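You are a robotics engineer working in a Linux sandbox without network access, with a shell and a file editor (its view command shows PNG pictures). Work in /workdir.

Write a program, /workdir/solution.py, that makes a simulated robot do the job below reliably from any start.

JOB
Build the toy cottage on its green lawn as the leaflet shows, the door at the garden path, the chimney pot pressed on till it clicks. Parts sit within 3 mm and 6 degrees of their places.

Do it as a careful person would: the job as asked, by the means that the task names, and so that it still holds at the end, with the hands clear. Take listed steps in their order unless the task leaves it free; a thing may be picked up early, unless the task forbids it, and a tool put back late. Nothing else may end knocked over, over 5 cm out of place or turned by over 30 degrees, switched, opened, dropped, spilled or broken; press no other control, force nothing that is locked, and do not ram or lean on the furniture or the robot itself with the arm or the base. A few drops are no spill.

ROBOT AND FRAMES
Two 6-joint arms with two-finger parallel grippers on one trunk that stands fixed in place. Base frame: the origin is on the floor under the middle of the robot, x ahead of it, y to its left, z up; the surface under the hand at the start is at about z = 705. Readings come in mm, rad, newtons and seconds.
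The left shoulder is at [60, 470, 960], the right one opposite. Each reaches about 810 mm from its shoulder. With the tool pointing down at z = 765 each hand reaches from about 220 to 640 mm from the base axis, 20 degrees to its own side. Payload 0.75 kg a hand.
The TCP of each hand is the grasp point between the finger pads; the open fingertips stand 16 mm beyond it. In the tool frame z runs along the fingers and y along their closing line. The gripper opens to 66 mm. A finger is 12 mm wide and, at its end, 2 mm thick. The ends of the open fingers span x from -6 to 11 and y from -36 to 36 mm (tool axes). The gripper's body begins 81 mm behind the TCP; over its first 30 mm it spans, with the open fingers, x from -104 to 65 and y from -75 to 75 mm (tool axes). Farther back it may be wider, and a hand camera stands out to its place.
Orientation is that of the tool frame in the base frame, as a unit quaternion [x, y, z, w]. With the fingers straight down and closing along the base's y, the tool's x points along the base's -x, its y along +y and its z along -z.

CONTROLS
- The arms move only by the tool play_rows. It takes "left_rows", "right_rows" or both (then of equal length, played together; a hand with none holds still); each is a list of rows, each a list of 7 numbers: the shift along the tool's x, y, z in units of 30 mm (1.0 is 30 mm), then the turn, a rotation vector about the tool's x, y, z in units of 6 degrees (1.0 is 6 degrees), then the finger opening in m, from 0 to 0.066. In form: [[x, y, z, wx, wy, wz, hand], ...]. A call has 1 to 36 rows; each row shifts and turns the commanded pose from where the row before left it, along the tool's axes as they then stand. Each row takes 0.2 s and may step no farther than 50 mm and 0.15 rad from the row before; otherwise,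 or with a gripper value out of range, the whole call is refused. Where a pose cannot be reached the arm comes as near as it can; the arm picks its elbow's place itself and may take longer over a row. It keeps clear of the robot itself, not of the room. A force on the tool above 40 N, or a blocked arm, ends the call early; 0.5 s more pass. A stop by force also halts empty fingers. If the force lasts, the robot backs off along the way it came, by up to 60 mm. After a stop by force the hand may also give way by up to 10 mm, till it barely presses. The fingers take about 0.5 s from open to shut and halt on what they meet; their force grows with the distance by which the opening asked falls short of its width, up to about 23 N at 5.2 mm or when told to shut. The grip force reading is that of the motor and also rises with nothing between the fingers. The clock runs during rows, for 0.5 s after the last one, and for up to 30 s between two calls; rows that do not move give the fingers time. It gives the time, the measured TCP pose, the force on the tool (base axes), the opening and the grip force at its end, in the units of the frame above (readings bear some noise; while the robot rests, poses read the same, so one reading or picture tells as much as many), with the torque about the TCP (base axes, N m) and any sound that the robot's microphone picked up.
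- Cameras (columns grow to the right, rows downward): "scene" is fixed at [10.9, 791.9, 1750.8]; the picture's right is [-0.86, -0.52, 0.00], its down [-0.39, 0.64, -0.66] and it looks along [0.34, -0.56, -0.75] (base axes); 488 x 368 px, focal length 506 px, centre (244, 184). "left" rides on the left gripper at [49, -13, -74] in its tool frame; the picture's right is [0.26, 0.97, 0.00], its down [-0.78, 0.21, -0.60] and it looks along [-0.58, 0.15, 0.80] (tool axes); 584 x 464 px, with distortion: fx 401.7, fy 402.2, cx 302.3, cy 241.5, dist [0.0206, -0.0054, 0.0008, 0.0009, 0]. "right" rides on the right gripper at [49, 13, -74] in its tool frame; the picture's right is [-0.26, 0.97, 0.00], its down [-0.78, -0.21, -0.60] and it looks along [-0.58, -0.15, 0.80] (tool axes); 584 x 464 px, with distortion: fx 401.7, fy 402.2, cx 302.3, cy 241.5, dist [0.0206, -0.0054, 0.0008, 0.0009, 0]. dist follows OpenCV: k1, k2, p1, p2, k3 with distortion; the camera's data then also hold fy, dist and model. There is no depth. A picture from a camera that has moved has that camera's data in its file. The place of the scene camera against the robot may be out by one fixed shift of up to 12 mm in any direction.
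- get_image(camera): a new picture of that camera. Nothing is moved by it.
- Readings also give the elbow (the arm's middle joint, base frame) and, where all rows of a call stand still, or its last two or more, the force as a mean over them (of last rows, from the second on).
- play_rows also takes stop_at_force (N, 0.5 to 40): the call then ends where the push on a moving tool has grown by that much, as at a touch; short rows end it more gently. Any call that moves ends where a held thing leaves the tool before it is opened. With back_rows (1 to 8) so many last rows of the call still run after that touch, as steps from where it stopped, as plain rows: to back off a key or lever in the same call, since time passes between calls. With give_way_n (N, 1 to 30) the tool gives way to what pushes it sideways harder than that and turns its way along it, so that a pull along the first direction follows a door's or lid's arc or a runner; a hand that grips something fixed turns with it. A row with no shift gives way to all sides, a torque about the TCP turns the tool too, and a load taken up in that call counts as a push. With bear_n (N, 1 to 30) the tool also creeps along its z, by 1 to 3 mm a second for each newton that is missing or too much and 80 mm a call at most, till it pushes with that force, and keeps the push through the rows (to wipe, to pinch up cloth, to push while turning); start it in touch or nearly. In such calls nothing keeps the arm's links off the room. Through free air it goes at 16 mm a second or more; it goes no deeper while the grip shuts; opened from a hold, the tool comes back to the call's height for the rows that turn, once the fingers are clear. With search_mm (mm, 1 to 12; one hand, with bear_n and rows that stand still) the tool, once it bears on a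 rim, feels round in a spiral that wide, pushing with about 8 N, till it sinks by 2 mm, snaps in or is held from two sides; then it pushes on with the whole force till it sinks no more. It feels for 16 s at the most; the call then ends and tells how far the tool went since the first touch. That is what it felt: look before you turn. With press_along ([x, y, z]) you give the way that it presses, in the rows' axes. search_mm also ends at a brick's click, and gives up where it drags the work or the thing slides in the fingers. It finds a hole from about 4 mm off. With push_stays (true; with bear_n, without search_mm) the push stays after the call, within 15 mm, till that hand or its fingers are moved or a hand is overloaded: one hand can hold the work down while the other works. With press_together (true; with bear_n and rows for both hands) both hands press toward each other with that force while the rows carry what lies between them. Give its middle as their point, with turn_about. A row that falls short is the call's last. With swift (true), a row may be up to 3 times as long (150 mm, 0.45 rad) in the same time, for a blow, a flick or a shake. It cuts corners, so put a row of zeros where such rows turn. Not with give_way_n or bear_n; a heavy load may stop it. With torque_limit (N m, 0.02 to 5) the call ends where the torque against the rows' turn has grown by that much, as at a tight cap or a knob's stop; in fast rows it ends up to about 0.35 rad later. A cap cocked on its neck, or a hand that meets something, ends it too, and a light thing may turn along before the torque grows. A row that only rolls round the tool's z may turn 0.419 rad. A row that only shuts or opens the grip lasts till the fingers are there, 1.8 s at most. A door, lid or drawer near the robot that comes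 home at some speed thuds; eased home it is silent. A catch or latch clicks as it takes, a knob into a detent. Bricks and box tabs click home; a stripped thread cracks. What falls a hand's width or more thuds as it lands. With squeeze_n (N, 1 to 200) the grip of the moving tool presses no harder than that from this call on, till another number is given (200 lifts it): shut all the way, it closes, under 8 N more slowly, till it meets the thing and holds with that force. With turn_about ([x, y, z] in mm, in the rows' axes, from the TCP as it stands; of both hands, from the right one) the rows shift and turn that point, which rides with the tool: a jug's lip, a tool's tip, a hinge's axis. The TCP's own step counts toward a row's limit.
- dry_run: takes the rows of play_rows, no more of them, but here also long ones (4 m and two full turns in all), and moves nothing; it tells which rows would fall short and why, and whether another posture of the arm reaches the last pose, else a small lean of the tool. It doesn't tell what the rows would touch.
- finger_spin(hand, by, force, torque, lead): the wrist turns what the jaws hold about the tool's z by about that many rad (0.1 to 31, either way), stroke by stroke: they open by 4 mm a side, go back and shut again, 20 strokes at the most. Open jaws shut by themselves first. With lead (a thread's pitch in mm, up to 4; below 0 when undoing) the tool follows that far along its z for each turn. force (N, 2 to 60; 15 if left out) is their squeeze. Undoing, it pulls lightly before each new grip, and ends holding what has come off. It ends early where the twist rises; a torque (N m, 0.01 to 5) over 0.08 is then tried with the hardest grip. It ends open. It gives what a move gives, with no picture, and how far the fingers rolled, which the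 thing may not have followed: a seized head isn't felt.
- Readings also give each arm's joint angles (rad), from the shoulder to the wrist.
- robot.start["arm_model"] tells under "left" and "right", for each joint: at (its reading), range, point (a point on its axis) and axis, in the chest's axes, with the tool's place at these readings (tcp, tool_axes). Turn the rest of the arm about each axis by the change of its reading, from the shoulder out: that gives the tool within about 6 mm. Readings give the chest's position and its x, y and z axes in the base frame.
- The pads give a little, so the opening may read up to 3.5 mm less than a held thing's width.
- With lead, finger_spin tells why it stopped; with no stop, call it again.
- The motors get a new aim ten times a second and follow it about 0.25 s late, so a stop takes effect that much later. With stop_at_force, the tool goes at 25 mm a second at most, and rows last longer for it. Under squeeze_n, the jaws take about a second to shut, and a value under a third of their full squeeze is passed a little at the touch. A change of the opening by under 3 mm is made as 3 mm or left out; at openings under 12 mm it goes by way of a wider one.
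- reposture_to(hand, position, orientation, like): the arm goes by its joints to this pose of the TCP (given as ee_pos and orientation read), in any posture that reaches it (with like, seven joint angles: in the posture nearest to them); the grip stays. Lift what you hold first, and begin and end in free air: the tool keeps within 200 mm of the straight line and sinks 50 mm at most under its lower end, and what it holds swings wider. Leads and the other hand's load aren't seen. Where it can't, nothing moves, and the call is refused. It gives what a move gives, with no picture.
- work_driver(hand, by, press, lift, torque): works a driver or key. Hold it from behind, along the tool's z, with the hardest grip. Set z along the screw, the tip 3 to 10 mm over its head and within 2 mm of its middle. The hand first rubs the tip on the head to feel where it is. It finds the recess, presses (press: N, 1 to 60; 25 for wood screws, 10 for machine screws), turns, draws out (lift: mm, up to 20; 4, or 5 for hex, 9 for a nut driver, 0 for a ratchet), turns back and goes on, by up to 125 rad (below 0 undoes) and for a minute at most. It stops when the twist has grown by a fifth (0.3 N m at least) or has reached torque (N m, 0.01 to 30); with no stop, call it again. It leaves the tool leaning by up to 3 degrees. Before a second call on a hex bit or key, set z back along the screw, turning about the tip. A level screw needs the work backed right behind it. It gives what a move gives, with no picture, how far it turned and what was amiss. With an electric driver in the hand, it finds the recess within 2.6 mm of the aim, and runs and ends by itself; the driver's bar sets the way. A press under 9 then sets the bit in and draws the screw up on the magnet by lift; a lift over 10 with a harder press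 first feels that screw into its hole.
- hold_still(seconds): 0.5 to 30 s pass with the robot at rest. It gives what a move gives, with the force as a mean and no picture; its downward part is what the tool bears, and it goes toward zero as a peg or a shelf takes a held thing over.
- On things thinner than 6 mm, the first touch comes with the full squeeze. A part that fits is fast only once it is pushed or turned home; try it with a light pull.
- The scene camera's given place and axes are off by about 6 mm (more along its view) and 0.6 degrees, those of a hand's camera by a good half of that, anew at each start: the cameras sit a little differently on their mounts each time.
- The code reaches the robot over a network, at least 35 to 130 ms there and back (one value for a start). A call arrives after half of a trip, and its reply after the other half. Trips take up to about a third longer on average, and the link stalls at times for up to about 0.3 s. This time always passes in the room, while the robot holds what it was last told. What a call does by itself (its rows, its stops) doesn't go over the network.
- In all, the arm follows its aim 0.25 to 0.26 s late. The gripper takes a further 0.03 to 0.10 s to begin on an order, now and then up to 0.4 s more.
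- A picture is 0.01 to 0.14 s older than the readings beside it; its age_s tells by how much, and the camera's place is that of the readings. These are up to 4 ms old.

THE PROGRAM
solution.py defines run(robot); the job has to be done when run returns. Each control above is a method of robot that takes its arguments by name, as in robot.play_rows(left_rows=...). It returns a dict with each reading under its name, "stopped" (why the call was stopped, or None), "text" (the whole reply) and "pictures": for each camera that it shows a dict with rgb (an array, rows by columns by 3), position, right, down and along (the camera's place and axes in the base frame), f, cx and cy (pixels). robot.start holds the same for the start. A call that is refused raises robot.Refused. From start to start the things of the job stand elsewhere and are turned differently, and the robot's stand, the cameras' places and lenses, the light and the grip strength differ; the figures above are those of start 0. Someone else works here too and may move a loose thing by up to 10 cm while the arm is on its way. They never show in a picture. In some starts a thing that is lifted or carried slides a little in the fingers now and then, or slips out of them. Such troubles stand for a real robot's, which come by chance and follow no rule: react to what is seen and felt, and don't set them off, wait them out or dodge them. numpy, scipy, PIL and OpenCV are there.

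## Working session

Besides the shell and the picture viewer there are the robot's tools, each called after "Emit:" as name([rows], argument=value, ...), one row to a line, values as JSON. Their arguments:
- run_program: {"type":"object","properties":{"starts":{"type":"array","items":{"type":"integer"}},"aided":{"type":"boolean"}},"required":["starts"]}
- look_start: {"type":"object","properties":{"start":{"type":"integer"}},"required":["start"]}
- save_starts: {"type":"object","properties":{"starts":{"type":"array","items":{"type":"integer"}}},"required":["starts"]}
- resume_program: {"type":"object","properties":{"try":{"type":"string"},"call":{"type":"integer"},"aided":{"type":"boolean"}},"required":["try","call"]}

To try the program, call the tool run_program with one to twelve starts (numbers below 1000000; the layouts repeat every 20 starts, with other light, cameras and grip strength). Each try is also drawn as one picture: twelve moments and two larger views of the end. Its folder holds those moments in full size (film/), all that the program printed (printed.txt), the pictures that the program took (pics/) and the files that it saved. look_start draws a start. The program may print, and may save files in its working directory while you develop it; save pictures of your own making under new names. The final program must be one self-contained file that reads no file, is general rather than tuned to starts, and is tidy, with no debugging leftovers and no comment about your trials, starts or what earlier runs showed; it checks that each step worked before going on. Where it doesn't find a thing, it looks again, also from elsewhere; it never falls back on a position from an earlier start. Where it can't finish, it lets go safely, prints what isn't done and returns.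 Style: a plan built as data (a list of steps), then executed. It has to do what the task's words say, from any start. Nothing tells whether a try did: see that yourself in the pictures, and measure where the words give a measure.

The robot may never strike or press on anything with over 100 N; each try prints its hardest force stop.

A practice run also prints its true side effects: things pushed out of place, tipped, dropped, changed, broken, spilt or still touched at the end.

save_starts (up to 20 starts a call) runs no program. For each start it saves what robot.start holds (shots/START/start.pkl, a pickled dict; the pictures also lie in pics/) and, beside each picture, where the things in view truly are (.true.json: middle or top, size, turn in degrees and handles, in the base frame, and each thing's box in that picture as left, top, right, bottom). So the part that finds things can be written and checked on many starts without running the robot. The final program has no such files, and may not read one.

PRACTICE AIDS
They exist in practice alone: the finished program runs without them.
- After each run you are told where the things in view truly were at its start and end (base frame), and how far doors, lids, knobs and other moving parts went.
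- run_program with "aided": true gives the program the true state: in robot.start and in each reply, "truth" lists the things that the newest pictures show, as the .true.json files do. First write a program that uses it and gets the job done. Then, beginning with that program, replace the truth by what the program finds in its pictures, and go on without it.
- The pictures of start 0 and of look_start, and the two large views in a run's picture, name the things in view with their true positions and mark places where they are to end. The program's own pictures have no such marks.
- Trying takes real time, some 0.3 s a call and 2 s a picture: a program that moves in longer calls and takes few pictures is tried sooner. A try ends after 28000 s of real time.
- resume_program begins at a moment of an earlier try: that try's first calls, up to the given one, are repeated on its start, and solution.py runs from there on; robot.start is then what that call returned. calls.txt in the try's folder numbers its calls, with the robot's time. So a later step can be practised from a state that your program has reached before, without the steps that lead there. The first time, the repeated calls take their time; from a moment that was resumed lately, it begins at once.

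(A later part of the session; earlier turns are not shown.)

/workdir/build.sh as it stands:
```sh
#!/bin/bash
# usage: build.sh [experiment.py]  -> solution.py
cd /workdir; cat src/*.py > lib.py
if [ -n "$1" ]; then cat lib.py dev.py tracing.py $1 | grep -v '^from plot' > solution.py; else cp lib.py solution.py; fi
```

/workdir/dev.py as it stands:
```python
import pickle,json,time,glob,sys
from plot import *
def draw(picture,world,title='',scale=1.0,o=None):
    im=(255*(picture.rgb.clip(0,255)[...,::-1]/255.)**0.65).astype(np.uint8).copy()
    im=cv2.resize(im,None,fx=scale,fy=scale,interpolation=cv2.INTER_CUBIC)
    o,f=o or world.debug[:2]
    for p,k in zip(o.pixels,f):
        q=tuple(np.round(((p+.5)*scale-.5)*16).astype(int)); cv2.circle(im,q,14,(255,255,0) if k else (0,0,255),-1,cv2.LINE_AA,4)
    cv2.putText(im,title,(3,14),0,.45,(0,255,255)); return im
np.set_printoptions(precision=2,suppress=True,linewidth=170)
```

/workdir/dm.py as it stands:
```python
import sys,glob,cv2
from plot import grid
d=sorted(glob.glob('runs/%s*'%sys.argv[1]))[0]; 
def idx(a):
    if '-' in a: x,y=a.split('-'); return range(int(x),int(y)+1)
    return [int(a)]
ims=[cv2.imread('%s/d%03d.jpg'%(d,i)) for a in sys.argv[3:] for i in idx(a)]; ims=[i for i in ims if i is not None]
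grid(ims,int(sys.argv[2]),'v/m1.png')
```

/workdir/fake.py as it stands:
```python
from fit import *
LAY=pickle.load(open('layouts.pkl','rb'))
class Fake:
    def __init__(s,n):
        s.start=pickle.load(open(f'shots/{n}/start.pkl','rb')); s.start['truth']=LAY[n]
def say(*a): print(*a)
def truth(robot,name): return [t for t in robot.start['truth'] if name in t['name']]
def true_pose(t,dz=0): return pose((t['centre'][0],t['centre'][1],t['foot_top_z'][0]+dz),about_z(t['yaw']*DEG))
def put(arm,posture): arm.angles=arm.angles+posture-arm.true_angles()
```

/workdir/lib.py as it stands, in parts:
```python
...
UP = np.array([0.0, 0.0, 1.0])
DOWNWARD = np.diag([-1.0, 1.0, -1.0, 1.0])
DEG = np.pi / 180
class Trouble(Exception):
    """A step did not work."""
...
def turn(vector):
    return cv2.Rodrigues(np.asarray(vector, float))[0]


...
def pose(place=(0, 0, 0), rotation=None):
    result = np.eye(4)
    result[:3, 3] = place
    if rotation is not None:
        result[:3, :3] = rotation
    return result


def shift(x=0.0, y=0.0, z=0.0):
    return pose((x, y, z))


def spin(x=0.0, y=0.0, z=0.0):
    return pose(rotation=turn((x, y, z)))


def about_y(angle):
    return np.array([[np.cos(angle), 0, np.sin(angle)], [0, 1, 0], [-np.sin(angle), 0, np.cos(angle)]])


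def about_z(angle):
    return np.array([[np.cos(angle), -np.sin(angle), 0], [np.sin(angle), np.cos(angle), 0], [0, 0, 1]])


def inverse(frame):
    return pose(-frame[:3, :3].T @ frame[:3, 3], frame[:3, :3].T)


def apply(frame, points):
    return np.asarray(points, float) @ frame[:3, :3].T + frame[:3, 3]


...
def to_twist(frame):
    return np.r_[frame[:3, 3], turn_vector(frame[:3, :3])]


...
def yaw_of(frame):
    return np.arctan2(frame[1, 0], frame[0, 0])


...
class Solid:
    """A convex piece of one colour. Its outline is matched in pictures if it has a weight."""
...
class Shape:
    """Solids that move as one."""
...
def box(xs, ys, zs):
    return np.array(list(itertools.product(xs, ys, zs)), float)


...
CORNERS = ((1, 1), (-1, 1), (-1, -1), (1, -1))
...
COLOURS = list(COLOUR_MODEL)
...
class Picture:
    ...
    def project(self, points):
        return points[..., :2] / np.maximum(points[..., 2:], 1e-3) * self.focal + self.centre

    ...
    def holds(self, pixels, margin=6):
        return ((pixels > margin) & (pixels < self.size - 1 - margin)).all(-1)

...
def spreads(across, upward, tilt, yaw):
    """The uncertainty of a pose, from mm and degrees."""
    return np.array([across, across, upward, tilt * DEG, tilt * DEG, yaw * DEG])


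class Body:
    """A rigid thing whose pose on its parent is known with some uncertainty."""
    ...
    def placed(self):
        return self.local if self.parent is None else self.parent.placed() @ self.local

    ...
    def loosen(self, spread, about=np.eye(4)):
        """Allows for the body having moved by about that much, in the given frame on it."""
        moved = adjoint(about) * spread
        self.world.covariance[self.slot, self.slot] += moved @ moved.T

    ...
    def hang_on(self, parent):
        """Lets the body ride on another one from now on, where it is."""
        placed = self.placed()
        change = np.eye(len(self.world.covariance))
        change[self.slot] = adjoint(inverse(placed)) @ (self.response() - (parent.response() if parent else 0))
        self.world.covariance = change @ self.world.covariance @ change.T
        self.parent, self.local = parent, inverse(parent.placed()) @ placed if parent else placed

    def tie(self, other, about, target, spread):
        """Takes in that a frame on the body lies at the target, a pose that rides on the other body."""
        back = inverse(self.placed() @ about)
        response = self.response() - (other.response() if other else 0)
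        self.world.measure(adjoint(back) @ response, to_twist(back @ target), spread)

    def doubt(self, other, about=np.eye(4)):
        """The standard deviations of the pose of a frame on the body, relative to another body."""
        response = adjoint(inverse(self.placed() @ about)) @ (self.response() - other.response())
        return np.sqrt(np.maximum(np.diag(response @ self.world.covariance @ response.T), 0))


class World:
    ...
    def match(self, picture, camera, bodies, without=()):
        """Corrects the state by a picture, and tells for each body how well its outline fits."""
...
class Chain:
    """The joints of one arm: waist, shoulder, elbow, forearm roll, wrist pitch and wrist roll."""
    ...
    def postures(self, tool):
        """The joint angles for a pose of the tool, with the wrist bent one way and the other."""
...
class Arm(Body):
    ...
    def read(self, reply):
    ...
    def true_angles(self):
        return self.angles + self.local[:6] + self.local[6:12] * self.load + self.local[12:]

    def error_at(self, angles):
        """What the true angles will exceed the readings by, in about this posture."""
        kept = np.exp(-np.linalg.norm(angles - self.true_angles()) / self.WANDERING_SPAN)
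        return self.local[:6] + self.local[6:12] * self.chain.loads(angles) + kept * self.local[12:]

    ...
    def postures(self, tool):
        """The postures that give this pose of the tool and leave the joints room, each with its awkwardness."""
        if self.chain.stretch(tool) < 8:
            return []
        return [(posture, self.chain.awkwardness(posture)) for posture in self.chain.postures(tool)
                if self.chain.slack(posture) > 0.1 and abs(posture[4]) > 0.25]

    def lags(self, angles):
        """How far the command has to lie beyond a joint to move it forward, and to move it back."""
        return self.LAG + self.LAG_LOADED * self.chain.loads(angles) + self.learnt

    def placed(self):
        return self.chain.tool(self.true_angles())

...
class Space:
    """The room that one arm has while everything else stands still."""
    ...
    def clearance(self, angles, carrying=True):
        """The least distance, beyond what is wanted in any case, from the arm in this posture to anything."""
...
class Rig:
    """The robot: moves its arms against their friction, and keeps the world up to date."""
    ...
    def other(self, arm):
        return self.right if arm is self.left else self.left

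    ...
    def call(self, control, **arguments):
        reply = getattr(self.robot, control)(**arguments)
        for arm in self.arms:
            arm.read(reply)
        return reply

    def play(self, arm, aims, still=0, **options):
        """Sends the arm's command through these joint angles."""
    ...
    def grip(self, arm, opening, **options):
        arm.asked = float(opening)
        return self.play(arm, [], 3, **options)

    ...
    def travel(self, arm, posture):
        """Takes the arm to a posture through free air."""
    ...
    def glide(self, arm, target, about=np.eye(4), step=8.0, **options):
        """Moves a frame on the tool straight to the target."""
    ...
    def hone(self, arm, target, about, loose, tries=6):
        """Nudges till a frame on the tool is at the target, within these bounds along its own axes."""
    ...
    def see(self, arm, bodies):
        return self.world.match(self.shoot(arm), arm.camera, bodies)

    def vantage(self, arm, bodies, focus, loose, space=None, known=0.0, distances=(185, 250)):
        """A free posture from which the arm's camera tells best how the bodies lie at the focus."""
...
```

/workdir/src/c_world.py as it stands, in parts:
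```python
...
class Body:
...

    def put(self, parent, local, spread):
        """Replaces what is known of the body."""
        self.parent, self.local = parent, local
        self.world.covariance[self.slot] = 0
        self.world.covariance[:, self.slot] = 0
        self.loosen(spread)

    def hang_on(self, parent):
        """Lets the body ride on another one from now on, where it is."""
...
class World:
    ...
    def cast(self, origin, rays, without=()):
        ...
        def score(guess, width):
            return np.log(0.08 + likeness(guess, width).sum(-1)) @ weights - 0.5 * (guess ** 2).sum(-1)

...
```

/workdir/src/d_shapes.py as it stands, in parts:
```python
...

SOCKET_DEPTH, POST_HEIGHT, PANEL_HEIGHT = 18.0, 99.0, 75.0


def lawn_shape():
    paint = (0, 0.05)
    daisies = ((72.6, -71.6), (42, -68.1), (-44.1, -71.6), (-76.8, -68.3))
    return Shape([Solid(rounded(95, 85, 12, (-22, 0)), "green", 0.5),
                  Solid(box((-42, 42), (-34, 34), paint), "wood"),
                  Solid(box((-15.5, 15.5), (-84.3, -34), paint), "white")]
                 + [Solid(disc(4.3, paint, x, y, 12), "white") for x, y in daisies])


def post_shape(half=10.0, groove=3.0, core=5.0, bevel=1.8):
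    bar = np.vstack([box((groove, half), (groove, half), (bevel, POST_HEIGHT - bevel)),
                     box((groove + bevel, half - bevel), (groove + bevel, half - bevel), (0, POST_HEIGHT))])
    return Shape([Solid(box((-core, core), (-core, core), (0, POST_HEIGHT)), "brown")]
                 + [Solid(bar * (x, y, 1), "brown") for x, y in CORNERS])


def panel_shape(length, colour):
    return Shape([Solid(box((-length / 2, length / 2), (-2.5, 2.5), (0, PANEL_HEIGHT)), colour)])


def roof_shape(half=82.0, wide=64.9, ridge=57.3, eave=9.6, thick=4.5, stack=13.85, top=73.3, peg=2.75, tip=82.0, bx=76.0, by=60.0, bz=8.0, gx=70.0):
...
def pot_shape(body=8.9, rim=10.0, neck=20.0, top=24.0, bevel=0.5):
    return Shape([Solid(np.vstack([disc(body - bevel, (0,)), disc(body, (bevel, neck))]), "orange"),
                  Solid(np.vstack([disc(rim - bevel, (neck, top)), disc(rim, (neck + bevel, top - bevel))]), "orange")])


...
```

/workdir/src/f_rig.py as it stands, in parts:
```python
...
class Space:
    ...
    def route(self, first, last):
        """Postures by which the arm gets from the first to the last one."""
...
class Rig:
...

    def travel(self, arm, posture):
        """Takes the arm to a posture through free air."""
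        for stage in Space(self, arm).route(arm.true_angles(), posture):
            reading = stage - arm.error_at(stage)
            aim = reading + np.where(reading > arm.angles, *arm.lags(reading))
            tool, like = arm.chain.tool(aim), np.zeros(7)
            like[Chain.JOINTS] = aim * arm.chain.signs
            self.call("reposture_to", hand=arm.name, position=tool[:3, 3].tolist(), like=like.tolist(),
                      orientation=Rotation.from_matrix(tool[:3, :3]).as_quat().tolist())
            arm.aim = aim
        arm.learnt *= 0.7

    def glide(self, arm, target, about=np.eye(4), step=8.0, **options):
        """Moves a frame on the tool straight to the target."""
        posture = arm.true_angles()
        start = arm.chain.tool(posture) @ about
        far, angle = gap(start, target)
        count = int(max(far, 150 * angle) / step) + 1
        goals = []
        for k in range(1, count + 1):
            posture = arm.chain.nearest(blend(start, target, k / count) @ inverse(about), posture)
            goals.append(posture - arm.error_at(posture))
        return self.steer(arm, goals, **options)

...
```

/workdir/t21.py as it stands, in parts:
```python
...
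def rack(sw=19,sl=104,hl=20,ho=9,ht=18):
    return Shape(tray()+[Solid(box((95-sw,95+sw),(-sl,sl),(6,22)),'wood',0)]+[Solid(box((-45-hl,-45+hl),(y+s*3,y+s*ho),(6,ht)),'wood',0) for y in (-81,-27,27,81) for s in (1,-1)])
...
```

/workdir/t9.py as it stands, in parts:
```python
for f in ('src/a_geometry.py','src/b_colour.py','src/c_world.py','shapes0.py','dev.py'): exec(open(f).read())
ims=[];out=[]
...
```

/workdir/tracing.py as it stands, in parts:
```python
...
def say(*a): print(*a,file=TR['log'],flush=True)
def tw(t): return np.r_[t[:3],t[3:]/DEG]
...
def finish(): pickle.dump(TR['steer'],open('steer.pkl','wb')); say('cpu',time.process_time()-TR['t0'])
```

View /workdir/v/m1.png

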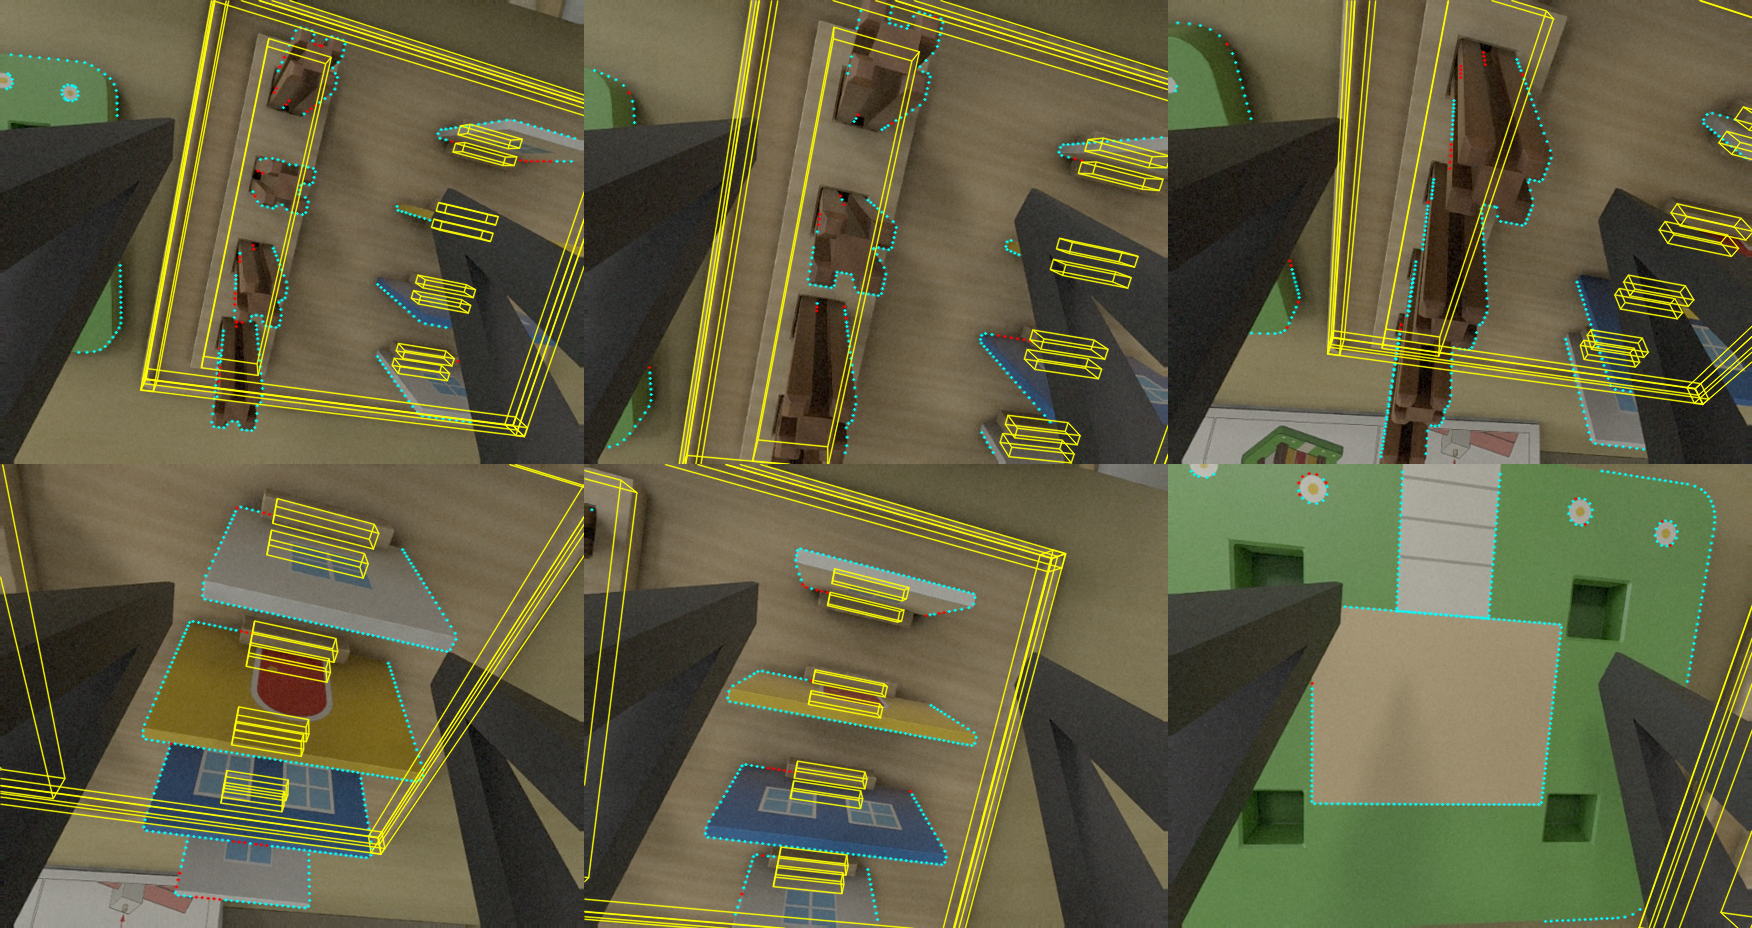

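```bash
cd /workdir && python3 - <<'E'
import re
s=open('src/d_shapes.py').read()
s=s.replace('SOCKET_DEPTH, POST_HEIGHT, PANEL_HEIGHT = 18.0, 99.0, 75.0','SOCKET_DEPTH, POST_HEIGHT, PANEL_HEIGHT, CHIMNEY_HEIGHT, TRAY_FLOOR = 16.0, 99.0, 75.0, 73.3, 6.0\nPOST_SLOTS = [shift(95, y, TRAY_FLOOR) for y in (-78, -26, 26, 78)]\nPANEL_SLOTS = [shift(-45, y, TRAY_FLOOR) for y in (-81, -27, 27, 81)]')
s=s.replace('def lawn_shape():','''def tray_shape(holders=()):
    rims = [box((-150, 150), (way * 122, way * 130), (0, 14)) for way in (1, -1)]
    rims += [box((way * 142, way * 150), (-130, 130), (0, 14)) for way in (1, -1)]
    floor = box((-150, 150), (-130, 130), (0, TRAY_FLOOR))
    return Shape([Solid(points, "wood", 0) for points in (floor, *rims, *holders)])


def rack_shape():
    return tray_shape([box((72, 118), (-106, 106), (TRAY_FLOOR, 22))]
                      + [apply(slot, box((-25, 25), (-9, 9), (0, 13))) for slot in PANEL_SLOTS])


def lawn_shape():''')
open('src/d_shapes.py','w').write(s)
E
cat > src/g_parts.py <<'E'


# ---------------------------------------------------------------- the ways to hold the parts

Grasp = namedtuple("Grasp", "tool cost")
Carry = namedtuple("Carry", "cost arm tool twin take put")


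def grasp(point, way, tilt, depth, cost=0.0):
    """The tool on a part: over the point, turned and leaning by these degrees, the fingertips that far beyond it."""
    tool = shift(*point) @ spin(z=way * DEG) @ DOWNWARD @ spin(y=tilt * DEG) @ shift(-4.2, 0, depth - 16)
    return Grasp(tool, cost + (tilt / 40) ** 2 * (1.0 if tilt > 0 else 1.3))


class Part(Body):
    """A piece of the cottage, with the ways to hold it and the turns that leave it looking the same."""

    def __init__(self, world, name, shape, width, grasps, turns, entry):
        """The width is what the fingers span; the entry is how far over its seat the part first meets anything."""
        super().__init__(world, name, None, shift(z=-1000), np.zeros(6), shape)
        self.width, self.grasps, self.entry = width, grasps, entry
        self.twins = [spin(z=2 * np.pi * k / turns) for k in range(turns)]


def make_post(world):
    grasps = [grasp((0, 0, 85), way, tilt, 8) for way in range(0, 360, 90) for tilt in range(-56, 57, 8)]
    return Part(world, "post", post_shape(), 20.0, grasps, 4, SOCKET_DEPTH)


def make_panel(world, length, colour):
    grasps = [grasp((along, 0, 67), way, tilt, 7, abs(along) / 40) for way in (0, 180) for tilt in range(-56, 57, 8)
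              for along in (-16, -8, 0, 8, 16)]
    return Part(world, f"{colour} panel", panel_shape(length, colour), 5.0, grasps, 2, POST_HEIGHT - SOCKET_DEPTH)


def make_roof(world):
    grasps = [grasp((0, 0, 66 if way % 180 else 62), way, tilt, 6, 0.4 * bool(way % 180))
              for way in range(0, 360, 90) for tilt in range(-56, 57, 8)]
    return Part(world, "roof", roof_shape(), 27.7, grasps, 2, 8.0)


def make_pot(world):
    grasps = [Grasp(grasp((0, 0, 12), way, tilt, 5).tool, 0.3 * (tilt < 0))
              for way in (0, 180) for tilt in range(-90, 91, 10)]
    return Part(world, "pot", pot_shape(), 17.8, grasps, 24, 8.7)
E
cat > src/h_job.py <<'E'


# ---------------------------------------------------------------- the work

class Job:
    """Takes parts and puts them in their seats, looking before and after each move."""

    LIFT = 50.0

    def __init__(self, robot):
        self.rig = Rig(robot)
        self.world = world = self.rig.world
        self.lawn = Body(world, "lawn", None, shift(z=-1000), np.zeros(6), lawn_shape())
        self.rack = Body(world, "rack", None, shift(z=-1000), np.zeros(6), rack_shape())
        self.posts = [make_post(world) for _ in POST_SLOTS]
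        self.panels = [make_panel(world, *kind) for kind in ((69, "white"), (99, "yellow"), (99, "blue"), (69, "white"))]
        self.roof, self.pot = make_roof(world), make_pot(world)
        self.parts = [*self.posts, *self.panels, self.roof, self.pot]
        for arm in self.rig.arms:
            world.match(arm.picture, arm.camera, arm.fingers)

    def look(self, arm):
        """Matches all things in a new picture of the arm's camera."""
        return self.rig.see(arm, [self.lawn, *self.parts, *arm.fingers])

    def park(self, arm):
        side = np.sign(arm.chain.shoulder[1])
        posture, _ = min(arm.postures(shift(340, 400 * side, 1010) @ DOWNWARD), key=lambda option: option[1])
        if np.abs(posture - arm.true_angles()).max() > 0.15:
            self.rig.travel(arm, posture)

    def shafts(self, arm, tool, height):
        """The ways for the tool to come straight down on this pose: each a cost and the postures from top to bottom."""
        result = []
        for bottom, bottom_cost in arm.postures(tool):
            for top, top_cost in arm.postures(shift(z=height) @ tool):
                if np.abs(top - bottom).max() < 1.0:
                    result.append(((bottom_cost + top_cost) / 2, np.linspace(top, bottom, 3)))
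        return result

    def carries(self, part, seat, arms):
        """The ways to take the part and put it in the seat, whatever may be in the way, the cheapest first."""
        result = []
        for arm, (tool, cost) in itertools.product(arms, part.grasps):
            for take_cost, take in self.shafts(arm, part.placed() @ tool, self.LIFT):
                for twin in part.twins:
                    result += [Carry(cost + 0.6 * take_cost + put_cost + 0.05 * np.abs(put - take).sum() / 3,
                                     arm, tool, twin, take, put)
                               for put_cost, put in self.shafts(arm, seat @ twin @ tool, part.entry + 25)]
        return sorted(result, key=lambda carry: carry.cost)

    def choose(self, part, seat):
        """The best way to carry the part that leaves the hand room at both ends."""
        best, rooms = None, {}

        def room(arm, postures, grip, opening):
            if postures.tobytes() not in rooms:
                space = Space(self.rig, arm, [self.rig.other(arm)], grip, opening)
                rooms[postures.tobytes()] = min(space.clearance(posture, False) for posture in postures[::-1])
            return rooms[postures.tobytes()]

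        for carry in self.carries(part, seat, self.rig.arms):
            if best and carry.cost > best.cost:
                break
            least = room(carry.arm, carry.take, None, part.width + 14)
            if least > 1:
                least = min(least, room(carry.arm, carry.put, (part, carry.tool), part.width + 8))
            cost = carry.cost + max(0.0, 1 - least / 4)
            if least > 1 and (best is None or cost < best.cost):
                best = carry._replace(cost=cost)
        if best is None:
            raise Trouble(f"no hand reaches both the {part.name} and its place")
        return best

    def take(self, part, carry):
        rig, arm = self.rig, carry.arm
        rig.grip(arm, part.width + 14)
        rig.travel(arm, carry.take[0])
        for height, loose in ((25, spreads(0.8, 1.5, 0.8, 0.8)), (0, spreads(0.7, 0.8, 0.8, 0.8))):
            self.look(arm)
            target = shift(z=height) @ part.placed() @ carry.tool
            rig.glide(arm, target)
            rig.hone(arm, target, np.eye(4), loose)
        self.look(arm)
        rig.grip(arm, 0)
        part.hang_on(arm)
        arm.held = part
        rig.glide(arm, shift(z=self.LIFT) @ arm.placed())
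        part.loosen(np.array([2, 0.7, 4, 1 * DEG, 4 * DEG, 1 * DEG]), carry.tool)
        self.look(arm)

    def release(self, arm, parent):
        part = arm.held
        self.rig.grip(arm, part.width + 10)
        part.hang_on(parent)
        arm.held = None

    def align(self, arm, target, about, loose):
        """Brings a frame on the held part to where the target function says, as both cameras see it."""
        part = arm.held
        for attempt in range(4):
            for watcher in (self.rig.other(arm), arm):
                self.look(watcher)
            miss = np.abs(to_twist(inverse(part.placed() @ about) @ target()))
            if attempt and (miss < 1.5 * loose).all():
                return
            if np.linalg.norm(miss[:3]) > 3:
                self.rig.glide(arm, target(), part.local @ about)
            self.rig.hone(arm, target(), part.local @ about, loose)
E
cat > aid.py <<'E'
def aid_setup(robot,pot=True):
    job=Job(robot); rig=job.rig; sp=spreads(1,.3,.3,1)
    job.lawn.put(None,true_pose(truth(robot,'lawn')[0],22),sp)
    tr=max(truth(robot,'tray'),key=lambda t:t['centre'][1]); job.rack.put(None,true_pose(tr),sp)
    for p,s in zip(job.posts,POST_SLOTS): p.put(job.rack,s,spreads(.5,.2,.4,1.5))
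    for p,s in zip(job.panels,PANEL_SLOTS): p.put(job.rack,s,spreads(.7,.2,1.5,.7))
    job.roof.put(None,true_pose(truth(robot,'roof')[0]),sp)
    rig.back=job.rack.local[0,3]+150
    for t in truth(robot,'pot'):
        job.pot.put(None,pose(t['centre'],about_z(t['yaw']*DEG)@about_y(t['tilt']*DEG))@shift(z=-12),spreads(1,1,2,2))
    return job
E
cat > t22.py <<'E'
from fake import *
exec(open('aid.py').read())
def tilt(T): return np.degrees(np.arccos(-T[2,2]))
for n in map(int,sys.argv[1:]):
    job=aid_setup(Fake(n)); t0=time.time(); out=[]
    L=job.lawn; S=job.rig.left.chain.shoulder
    seats=sorted([shift(55*x,40*y,-16) for x,y in CORNERS],key=lambda s:-np.linalg.norm((L.placed()@s)[:3,3]-S))
    steps=[(p,L,s) for p,s in zip(job.posts,seats)]+[(job.panels[2],L,shift(0,40,0)),(job.panels[0],L,shift(55,0,0)@spin(z=np.pi/2)),(job.panels[3],L,shift(-55,0,0)@spin(z=np.pi/2)),(job.panels[1],L,shift(0,-40,0)),(job.roof,L,shift(z=80)),(job.pot,job.roof,shift(z=73.3))]
    for p,b,s in steps:
        try:
            c=job.choose(p,b.placed()@s); out.append('%s%3d/%.1f'%(c.arm.name[0],tilt(c.tool),c.cost))
        except Trouble: out.append('  --    ')
        p.put(b,s,np.zeros(6))
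    print('%2d'%n,' '.join(out),'%.1fs'%(time.time()-t0),flush=True)
E
./build.sh && (python3 t22.py 0 1 2 3 4 5 6 7 8 9 > v/a.txt & python3 t22.py 10 11 12 13 14 15 16 17 18 19 > v/b.txt; wait; cat v/a.txt v/b.txt)
```

```text
 0 l 48/2.4 l 24/0.6 l 15/0.3 l  0/0.0 l 32/1.8 l 40/1.8 l  7/0.2 l  7/0.4 r 15/0.3 r 29/0.3 1.3s
 1 l  0/0.2 l  0/0.1 l  0/0.1 l  0/0.1 l  0/0.2 l  0/0.3 l  0/0.1 l  0/0.2 r 24/0.7 r 40/1.0 2.0s
 2 l 15/0.5 l  7/0.2 l  0/0.1 l  0/0.0 l  7/0.2 l 15/0.5 l  0/0.1 l  0/0.2 r 24/0.8 r 29/1.1 1.6s
 3 l  0/0.2 l  0/0.1 l  0/0.1 l  0/0.0 l  0/0.1 l  0/0.2 l  0/0.1 l  0/0.1 r 32/1.2 r 40/0.6 1.8s
 4 l 24/0.7 l 15/0.5 l  0/0.1 l  0/0.1 l  7/0.3 l  0/0.2   --     l  7/0.3 r  0/0.1 r 29/0.6 1.5s
 5 l 15/0.4 l  0/0.1 l  0/0.1 l  0/0.1 l  0/0.2 l  0/0.2 l  7/0.2 l  7/0.3 r  7/0.3 r 70/0.8 1.8s
 6 l 24/0.6 l 15/0.4 l  0/0.1 l  0/0.1 l  7/0.3   --     l  0/0.1 l  7/0.3 r 15/1.6 r 40/0.5 1.2s
 7 l  0/0.2 l  0/0.1 l  0/0.1 l  0/0.0 l  0/0.1 l  0/0.2 l  0/0.1 l  0/0.2 l 40/2.1 r 50/0.6 1.4s
 8 l 24/0.9 l 15/0.3 l  0/0.1 l  0/0.1 l  0/0.2 l 24/1.5 l  0/0.1 l 15/0.4 r 48/3.4 r 40/0.4 1.5s
 9   --     l 40/1.7 l 24/0.7 l  7/0.2 l 40/1.9   --     l 24/0.9 l 24/0.8 r 32/2.4 r 80/0.7 0.9s
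10 l  7/0.2 l  0/0.1 l  0/0.1 l  0/0.1 l  0/0.1 l  0/0.2 l  0/0.1 l  0/0.1 r 56/3.2 r 50/0.5 1.7s
11 r 32/1.0 l 15/0.4 l  0/0.1 l  0/0.1 l 15/0.5   --     l  0/0.2 l  0/0.3 r  0/0.2 r 50/0.7 2.1s
12 l 32/1.1 l 15/0.3 l  7/0.3 l  0/0.0 l  7/0.2 l  7/0.2 l 24/0.6 l 32/1.6 r 32/0.9 r 40/0.5 1.2s
13 r 40/1.5 l 24/0.6 l 24/0.5 l  0/0.0 l 15/0.3 l 40/1.9 l 15/0.3 l 40/4.0 r 15/0.4   --     1.2s
14 l 24/0.6 l 15/0.5 l  0/0.1 l  0/0.1 l  7/0.3   --     l  0/0.1 l  7/0.3 r  0/0.2 r 29/0.4 1.5s
15 l 15/0.5 l  0/0.1 l  0/0.1 l  0/0.1 l  7/0.2 l 15/0.4 l  0/0.1 l  0/0.1 r 32/1.9 r 90/1.0 1.7s
16 l 24/0.6 l  7/0.2 l  0/0.1 l  0/0.1 l 15/0.4 l  0/0.2 l 15/0.4 l  0/0.2 r 32/1.2 r 90/1.6 1.4s
17 l 40/1.7 l 24/0.6 l 15/0.4 l  7/0.1 l 15/0.6 l 32/1.3 l 15/0.3   --     r 32/0.9 r 40/0.4 1.1s
18 l  7/0.2 l  0/0.1 l  0/0.1 l  0/0.1 l  0/0.2 l  0/0.2 l  7/0.2 l  0/0.2 r 15/0.3 r 29/0.2 1.8s
19 l 24/0.6 l  7/0.2 l  0/0.1 l  0/0.0 l  7/0.3 l 15/0.6 l  0/0.1 l  0/0.2 r 24/0.6   --     1.5s
```

```bash
cd /workdir && cat > ex8.py <<'E'
exec(open('/workdir/aid.py').read()) if False else None
def best(arm,tool): return min(arm.postures(tool),key=lambda o:o[1])[0]
def goto(rig,arm,tool): rig.travel(arm,best(arm,tool))
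def run(robot):
  try:
    job=aid_setup(robot); rig=job.rig; L,R=rig.arms; loose=spreads(.3,1,.4,.4); roof,pot,lawn=job.roof,job.pot,job.lawn
    job.park(L)
    rig.travel(R,rig.vantage(R,[roof],roof.placed()@shift(z=40),loose,distances=(300,))); job.look(R)
    home=roof.placed()
    c=job.choose(roof,home); say('roof',c.arm.name,tw(to_twist(c.tool)))
    job.take(roof,c); say('held',R.opening,R.force,tw(to_twist(roof.local@c.tool)))
    def cam(a,p,az,el): return pose(p,about_z(az*DEG)@about_y((90+el)*DEG)@about_z(np.pi/2))@inverse(a.camera.local)
    # show the underside to the left camera
    for P in (pose((400,-60,1000),turn((50*DEG,0,0))),pose((400,-60,1000),turn((50*DEG,0,0))@about_z(np.pi/2))):
        opts=[o for t in roof.twins for o in R.postures(P@t@inverse(roof.local))]
        if not opts: say('no posture'); continue
        rig.travel(R,min(opts,key=lambda o:o[1])[0])
        opts=[o for r in range(0,360,30) for o in L.postures(pose((400,150,920),about_z(-90*DEG)@about_y(70*DEG)@about_z(r*DEG))@inverse(L.camera.local))]
        opts=[o for o in sorted(opts,key=lambda o:o[1]) if Space(rig,L).clearance(o[0])>18]
        rig.travel(L,opts[0][0]); roof.loosen(spreads(1,1,2,2),c.tool); job.look(L); say('in hand',tw(to_twist(roof.local@c.tool)),R.opening)
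    job.park(L)
    goto(rig,R,shift(z=40)@home@inverse(roof.local)); job.look(R)
    rig.glide(R,shift(z=-1)@home,roof.local); job.release(R,None); roof.loosen(spreads(2,2,2,2)); roof.tie(None,np.eye(4),pose(np.r_[roof.placed()[:2,3],711],about_z(yaw_of(roof.placed()))),spreads(20,.2,.2,20))
    rig.glide(R,shift(z=50)@R.placed()); job.look(R)
    rig.travel(R,rig.vantage(R,[pot],pot.placed(),loose,distances=(200,))); job.look(R)
    seat=lambda: roof.placed()@shift(z=CHIMNEY_HEIGHT)
    c=job.choose(pot,seat()); say('pot',c.arm.name,tw(to_twist(c.tool)))
    job.take(pot,c); say('held',R.opening,R.force,tw(to_twist(pot.local@c.tool)))
    rig.travel(R,c.put[0])
    for h in (20,11):
        T=lambda: shift(z=h)@seat()@c.twin
        job.look(R); rig.glide(R,T(),pot.local); job.look(R); rig.hone(R,T(),pot.local,spreads(.4,1,1,20)); job.look(R); say(h,tw(to_twist(inverse(T())@pot.placed())),tw(pot.doubt(roof)))
    rig.hone(R,T(),pot.local,spreads(.3,1,1,20))
    for h in (8,6,4,2,0,-2,-4,-7,-10):
        r=rig.glide(R,T(),pot.local); say(h,tw(to_twist(inverse(seat()@c.twin)@pot.placed())),R.force,R.opening,[l for l in r['text'].split('\n') if 'lick' in l or 'ound' in l], list(r))
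    pot.loosen(spreads(1,2,3,3)); job.look(R)
    job.release(R,roof); rig.glide(R,shift(z=40)@R.placed()); pot.loosen(spreads(1,2,3,3)); job.look(R); say('pot',tw(to_twist(inverse(seat()@c.twin)@pot.placed())))
    rig.grip(R,0)
    G=grasp((0,0,24),0,0,0).tool
    opts=[(o[1],k) for k in range(0,360,30) for o in R.postures(seat()@spin(z=k*DEG)@G)]; G=spin(z=min(opts)[1]*DEG)@G
    goto(rig,R,shift(z=35)@seat()@G); job.look(R); rig.glide(R,shift(z=12)@seat()@G); job.look(R); rig.hone(R,shift(z=10)@seat()@G,np.eye(4),spreads(.6,1,1,20))
    for f in (8,15,22,30):
        r=rig.play(R,[],10,bear_n=f); say('bear',f,tw(to_twist(inverse(seat()@G)@R.placed())),R.force,r['text'][-300:] if False else '')
    r=rig.call('play_rows',right_rows=[[0,0,-.5,0,0,0,0]]*5); job.park(R)
    rig.grip(R,66); rig.travel(R,rig.vantage(R,[pot,roof],pot.placed(),loose)); pot.loosen(spreads(1,3,3,3)); job.look(R); say('pot',tw(to_twist(inverse(seat()@c.twin)@pot.placed())))
    job.park(R)
    # lawn drag
    rig.travel(L,rig.vantage(L,[lawn],lawn.placed(),loose,distances=(300,))); job.look(L)
    rig.grip(L,0); S=lambda: lawn.placed()@shift(55,40,0)@grasp((0,0,0),90,0,0).tool
    goto(rig,L,shift(z=40)@S()); job.look(L); rig.glide(L,shift(z=8)@S()); job.look(L); rig.glide(L,shift(z=-10)@S())
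    T=L.placed()
    for d in (8,16,24,32): rig.glide(L,shift(x=d)@T); say('drag',d,tw(to_twist(inverse(shift(x=d)@T)@L.placed())),L.force)
    rig.glide(L,shift(z=60)@L.placed())
  finally: finish()
E
sed -i 's/cat lib.py dev.py tracing.py \$1/cat lib.py dev.py tracing.py aid.py $1/' build.sh; sed -i 1d ex8.py; ./build.sh ex8.py
```

```text
(no output)
```

Emit:
run_program(starts=[1], aided=true)

```text
start 1: the program crashed; ended at 18 s after 16 calls; force stops 0; side effects: cottage roof is still touched; picture: runs/011_start1/film.png
truly, at the start (base frame, mm): cottage lawn middle [355.0, 84.0, 716.0], turned -83.0 degrees; grooved corner post middle [253.0, 271.0, 760.0], turned -93.0 degrees; grooved corner post middle [305.0, 268.0, 760.0], turned -93.0 degrees; grooved corner post middle [357.0, 266.0, 760.0], turned -93.0 degrees; grooved corner post middle [409.0, 263.0, 760.0], turned -93.0 degrees; cottage blue window panel middle [365.0, 406.0, 748.0], turned -93.0 degrees; cottage short side panel middle [257.0, 411.0, 748.0], turned -93.0 degrees; cottage short side panel middle [419.0, 403.0, 748.0], turned -93.0 degrees; cottage yellow door panel middle [311.0, 408.0, 748.0], turned -93.0 degrees; cottage roof middle [305.0, -269.0, 752.0], turned 138.0 degrees; chimney pot middle [347.0, -426.0, 714.0], turned 89.0 degrees; wooden play tray middle [336.0, 362.0, 716.0], turned -93.0 degrees; blue stacking ring middle [535.0, -170.0, 714.0], turned -90.0 degrees; wooden play tray middle [314.0, -242.0, 712.0], turned -88.0 degrees; green stacking ring middle [615.0, -115.0, 714.0], turned -90.0 degrees; leaflet middle [655.0, 186.0, 838.0], turned -87.0 degrees
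truly, at the end (base frame, mm): cottage lawn middle [355.0, 84.0, 716.0], turned -83.0 degrees; grooved corner post middle [253.0, 271.0, 760.0], turned -93.0 degrees; grooved corner post middle [305.0, 268.0, 760.0], turned -93.0 degrees; grooved corner post middle [357.0, 266.0, 760.0], turned -93.0 degrees; grooved corner post middle [409.0, 263.0, 760.0], turned -93.0 degrees; cottage blue window panel middle [365.0, 406.0, 748.0], turned -93.0 degrees; cottage short side panel middle [257.0, 411.0, 748.0], turned -93.0 degrees; cottage short side panel middle [419.0, 403.0, 748.0], turned -93.0 degrees; cottage yellow door panel middle [311.0, 408.0, 748.0], turned -93.0 degrees; cottage roof middle [399.0, -90.0, 1020.0], turned -180.0 degrees; wooden play tray middle [336.0, 362.0, 716.0], turned -93.0 degrees; blue stacking ring middle [535.0, -170.0, 714.0], turned -90.0 degrees; wooden play tray middle [314.0, -243.0, 712.0], turned -88.0 degrees; red cube block middle [580.0, -240.0, 721.0], turned -90.0 degrees; green stacking ring middle [615.0, -115.0, 714.0], turned -90.0 degrees; leaflet middle [655.0, 186.0, 838.0], turned -87.0 degrees
Traceback (most recent call last):
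  File "solution.py", line 1226, in run
    rig.travel(L,opts[0][0]); roof.loosen(spreads(1,1,2,2),c.tool); job.look(L); say('in hand',tw(to_twist(roof.local@c.tool)),R.opening)
    ~~~~~~~~~~^^^^^^^^^^^^^^
  File "solution.py", line 930, in travel
    self.call("reposture_to", hand=arm.name, position=tool[:3, 3].tolist(), like=like.tolist(),
    ~~~~~~~~~^^^^^^^^^^^^^^^^^^^^^^^^^^^^^^^^^^^^^^^^^^^^^^^^^^^^^^^^^^^^^^^^^^^^^^^^^^^^^^^^^^
  File "solution.py", line 1180, in call
    r=_call(self,control,**k); TR['calls']+=1
  File "solution.py", line 878, in call
    reply = getattr(self.robot, control)(**arguments)
Refused: it found no way there; nothing moved
```

```bash
cd /workdir && cat runs/011*/trace.txt | cut -c1-330; cat runs/011*/calls.txt | cut -c1-400 | tail -5; python3 dm.py 011 3 3-8; python3 -c "
import pickle,numpy as np
s=pickle.load(open('shots/1/start.pkl','rb')); print(np.round(s['arm_model']['left']['range'],2).tolist())"
```

```text
  match d001 call 0 left finger 0.78/68 finger 0.97/75
  match d002 call 0 right finger 0.97/71 finger 1.00/68
  match d003 call 2 right lawn 0.00/0 post 0.00/0 post 0.00/0 post 0.00/0 post 0.00/0 white panel 0.00/0 yellow panel 0.00/0 blue panel 0.00/0 white panel 0.00/0 roof 0.99/157 pot 0.16/6 finger 1.00/71 finger 1.00/68
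roof right [ -4.2   0.   72.  180.   -0.    0. ]
  match d004 call 5 right lawn 0.00/0 post 0.00/0 post 0.00/0 post 0.00/0 post 0.00/0 white panel 0.00/0 yellow panel 0.00/0 blue panel 0.00/0 white panel 0.00/0 roof 0.98/132 pot 0.18/22 finger 0.88/77 finger 0.94/77
  match d005 call 8 right lawn 0.00/0 post 0.00/0 post 0.00/0 post 0.00/0 post 0.00/0 white panel 0.00/0 yellow panel 0.00/0 blue panel 0.00/0 white panel 0.00/0 roof 0.97/147 pot 0.20/21 finger 0.76/77 finger 0.85/77
  match d006 call 11 right lawn 0.00/0 post 0.00/0 post 0.00/0 post 0.00/0 post 0.00/0 white panel 0.00/0 yellow panel 0.00/0 blue panel 0.00/0 white panel 0.00/0 roof 0.97/167 pot 0.10/21 finger 0.67/77 finger 0.74/77
  match d007 call 14 right lawn 0.00/0 post 0.00/0 post 0.00/0 post 0.00/0 post 0.00/0 white panel 0.00/0 yellow panel 0.00/0 blue panel 0.00/0 white panel 0.00/0 roof 0.95/152 pot 0.00/2 finger 0.60/62 finger 0.61/57
held 27.4 [ -0.9  -0.3 -11.4] [ 0.06 -0.   -0.1   0.16  0.01 -0.08]
cpu 1.14788454
11 12.1 s get_image
12 13.6 s play_rows
13 16.0 s play_rows
14 16.1 s get_image
15 18.2 s reposture_to
[[-3.05, 3.05], [-1.82, 1.22], [0.0, 0.0], [0.03, 3.11], [-3.05, 3.05], [-1.83, 2.2], [-3.05, 3.05]][ WARN:0@0.016] global loadsave.cpp:275 findDecoder imread_('runs/011_start1/d008.jpg'): can't open/read file: check file path/integrity
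```

View /workdir/runs/011_start1/film.png

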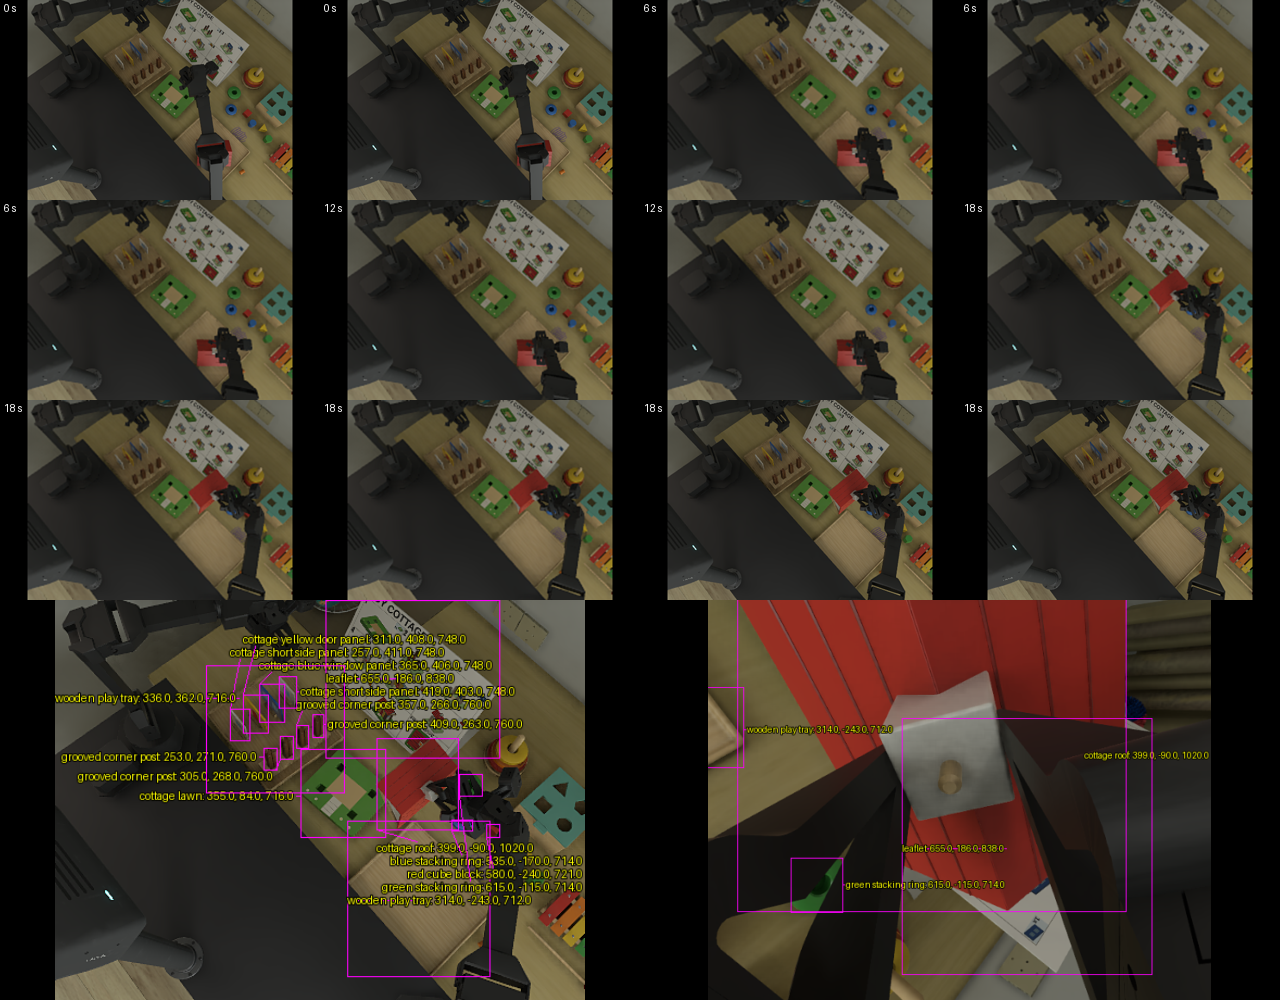

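```bash
cd /workdir && python3 - <<'E'
s=open('src/f_rig.py').read()
old=s[s.index('    def travel(self, arm, posture):'):s.index('    def glide(')]
new='''    def travel(self, arm, posture):
        """Takes the arm to a posture through free air."""
        for stage in Space(self, arm).route(arm.true_angles(), posture):
            self.swing(arm, stage)
        arm.learnt *= 0.7

    def swing(self, arm, posture, splits=3):
        """Moves the joints evenly to a posture, in halves if the robot refuses the whole way."""
        reading = posture - arm.error_at(posture)
        aim = reading + np.where(reading > arm.angles, *arm.lags(reading))
        tool, like = arm.chain.tool(aim), np.zeros(7)
        like[Chain.JOINTS] = aim * arm.chain.signs
        try:
            self.call("reposture_to", hand=arm.name, position=tool[:3, 3].tolist(), like=like.tolist(),
                      orientation=Rotation.from_matrix(tool[:3, :3]).as_quat().tolist())
            arm.aim = aim
        except self.robot.Refused as refusal:
            if not splits:
                raise Trouble(f"the {arm.name} arm can't get there: {refusal}") from refusal
            for stage in ((arm.true_angles() + posture) / 2, posture):
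                self.swing(arm, stage, splits - 1)

'''
s=s.replace(old,new)
open('src/f_rig.py','w').write(s)
s=open('src/c_world.py').read()
s=s.replace('''    def put(self, parent, local, spread):''','''    def put(self, parent, local, spread, about=np.eye(4)):''').replace('''        self.loosen(spread)

    def hang_on''','''        self.loosen(spread, about)

    def hang_on''')
open('src/c_world.py','w').write(s)
E
cat > src/c_z_search.py <<'E'


class Search:
    """Finds where a shape would explain those colours of a picture that nothing known explains."""

    STRIDE = 2

    def __init__(self, world, picture, camera, without):
        self.picture, self.view = picture, camera.placed()
        self.eye = self.view[:3, 3]
        chances = picture.chances()[::self.STRIDE, ::self.STRIDE]
        pixels = np.indices(chances.shape[:2])[::-1].reshape(2, -1).T * self.STRIDE
        far, colour = world.cast(self.eye, self.rays(pixels), without)
        known = (np.isfinite(far) & (colour != COLOURS.index("wood"))).reshape(chances.shape[:2])
        self.open = ~known * (1 - chances[..., COLOURS.index("black")])
        self.chances = chances * self.open[..., None]

    def rays(self, pixels):
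        return self.picture.rays(pixels) @ self.view[:3, :3].T

    def pixels(self, points):
        return self.picture.project((points - self.eye) @ self.view[:3, :3])

    def seeds(self, colour, height):
        """Points at that height, behind the largest patches of the colour."""
        patches = cv2.morphologyEx(np.uint8(self.chances[..., colour] > 0.5), cv2.MORPH_OPEN, np.ones((2, 2)))
        _, _, stats, middles = cv2.connectedComponentsWithStats(patches)
        rays = self.rays(middles[1:][np.argsort(-stats[1:, cv2.CC_STAT_AREA])] * self.STRIDE)
        rays = rays[rays[:, 2] < -0.2]
        return self.eye + rays * (height - self.eye[2]) / rays[:, 2:]

    def template(self, shape, placed, key):
        """Points that sample the shape's picture and a rim around it, their colours, and what each counts for."""
        corners = self.pixels(apply(placed, shape.points))
        pitch = np.sqrt(np.prod(np.ptp(corners, axis=0) + 4) / 900)
        grid = np.stack(np.meshgrid(*map(np.arange, corners.min(0) - 2 * pitch, corners.max(0) + 3 * pitch, [pitch] * 2)), -1)
        rays, back = self.rays(grid.reshape(-1, 2)), inverse(placed)
        far, colours = shape.cast(apply(back, self.eye), rays @ back[:3, :3].T)
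        inside = np.isfinite(far)
        used = cv2.dilate(np.uint8(inside.reshape(grid.shape[:2])), np.ones((3, 3))).ravel() > 0
        far = np.where(inside, far, np.linalg.norm(apply(placed, shape.middle) - self.eye))
        return ((self.eye + rays * far[:, None])[used], np.where(inside, colours, key)[used],
                np.where(inside, 1.0, -0.7)[used] * pitch ** 2)

    def slide(self, shape, placed, key, span, count):
        """The best score, and its pose, among level shifts of up to the span."""
        points, colours, counts = self.template(shape, placed, key)
        steps = np.linspace(-span, span, count)
        shifts = box(steps, steps, (0,))
        pixels = self.pixels(points + shifts[:, None])
        shown = self.picture.holds(pixels, 1)
        columns, rows = np.moveaxis((pixels / self.STRIDE + 0.5).astype(int) * shown[..., None], -1, 0)
        scores = (shown * (self.chances[rows, columns, colours] - 0.3 * (counts > 0) * self.open[rows, columns])) @ counts
        return scores.max() / max(counts[counts > 0].sum(), 1), scores.max(), pose(shifts[scores.argmax()]) @ placed

    def places(self, shape, colour, rest, turns, allowed):
        """The poses that fit best, each with its score. The shape lies as at rest, but shifted and turned."""
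        key = COLOURS.index(colour)
        anchor = apply(rest, shape.middles[shape.colours == key].mean(0))
        span, found = 0.4 * shape.radius, []
        for seed in [seed for seed in self.seeds(key, anchor[2]) if allowed(seed)][:5]:
            fits = [self.slide(shape, pose(seed, about_z(yaw)) @ pose(-anchor) @ rest, key, span, 9)
                    for yaw in np.arange(0, 360 / turns, 15) * DEG]
            for fit in sorted(fits, key=lambda fit: -fit[1])[:2]:
                for step in (1 / 3, 1 / 8, 1 / 20):
                    middle = pose(apply(fit[2], shape.middle))
                    fit = max((self.slide(shape, middle @ spin(z=way * step * 22 * DEG) @ inverse(middle) @ fit[2], key,
                                          step * span, 5) for way in (-1, 0, 1)), key=lambda fit: fit[1])
                found.append(fit)
        return sorted(found, key=lambda fit: -fit[1])
E
cat > ex9.py <<'E'
def overlook(rig,arm,point,distance):
    space=Space(rig,arm); to_tool=inverse(arm.camera.local)
    opts=[(c+0.15*np.abs(p-arm.angles).sum(),p) for r in range(0,360,20) for p,c in arm.postures(pose(point+distance*UP,about_y(np.pi)@about_z(r*DEG))@to_tool)]
    rig.travel(arm,min(opts,key=lambda o:o[0])[1]); rig.see(arm,arm.fingers)
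def run(robot):
    job=Job(robot); rig=job.rig; L,R=rig.arms
    for arm,pts in ((R,[(390,-210),(370,-400)]),(L,[(410,50),(400,330)])):
        for p in pts: overlook(rig,arm,np.r_[p,705],420)
    finish()
E
./build.sh ex9.py
```

```text
(no output)
```

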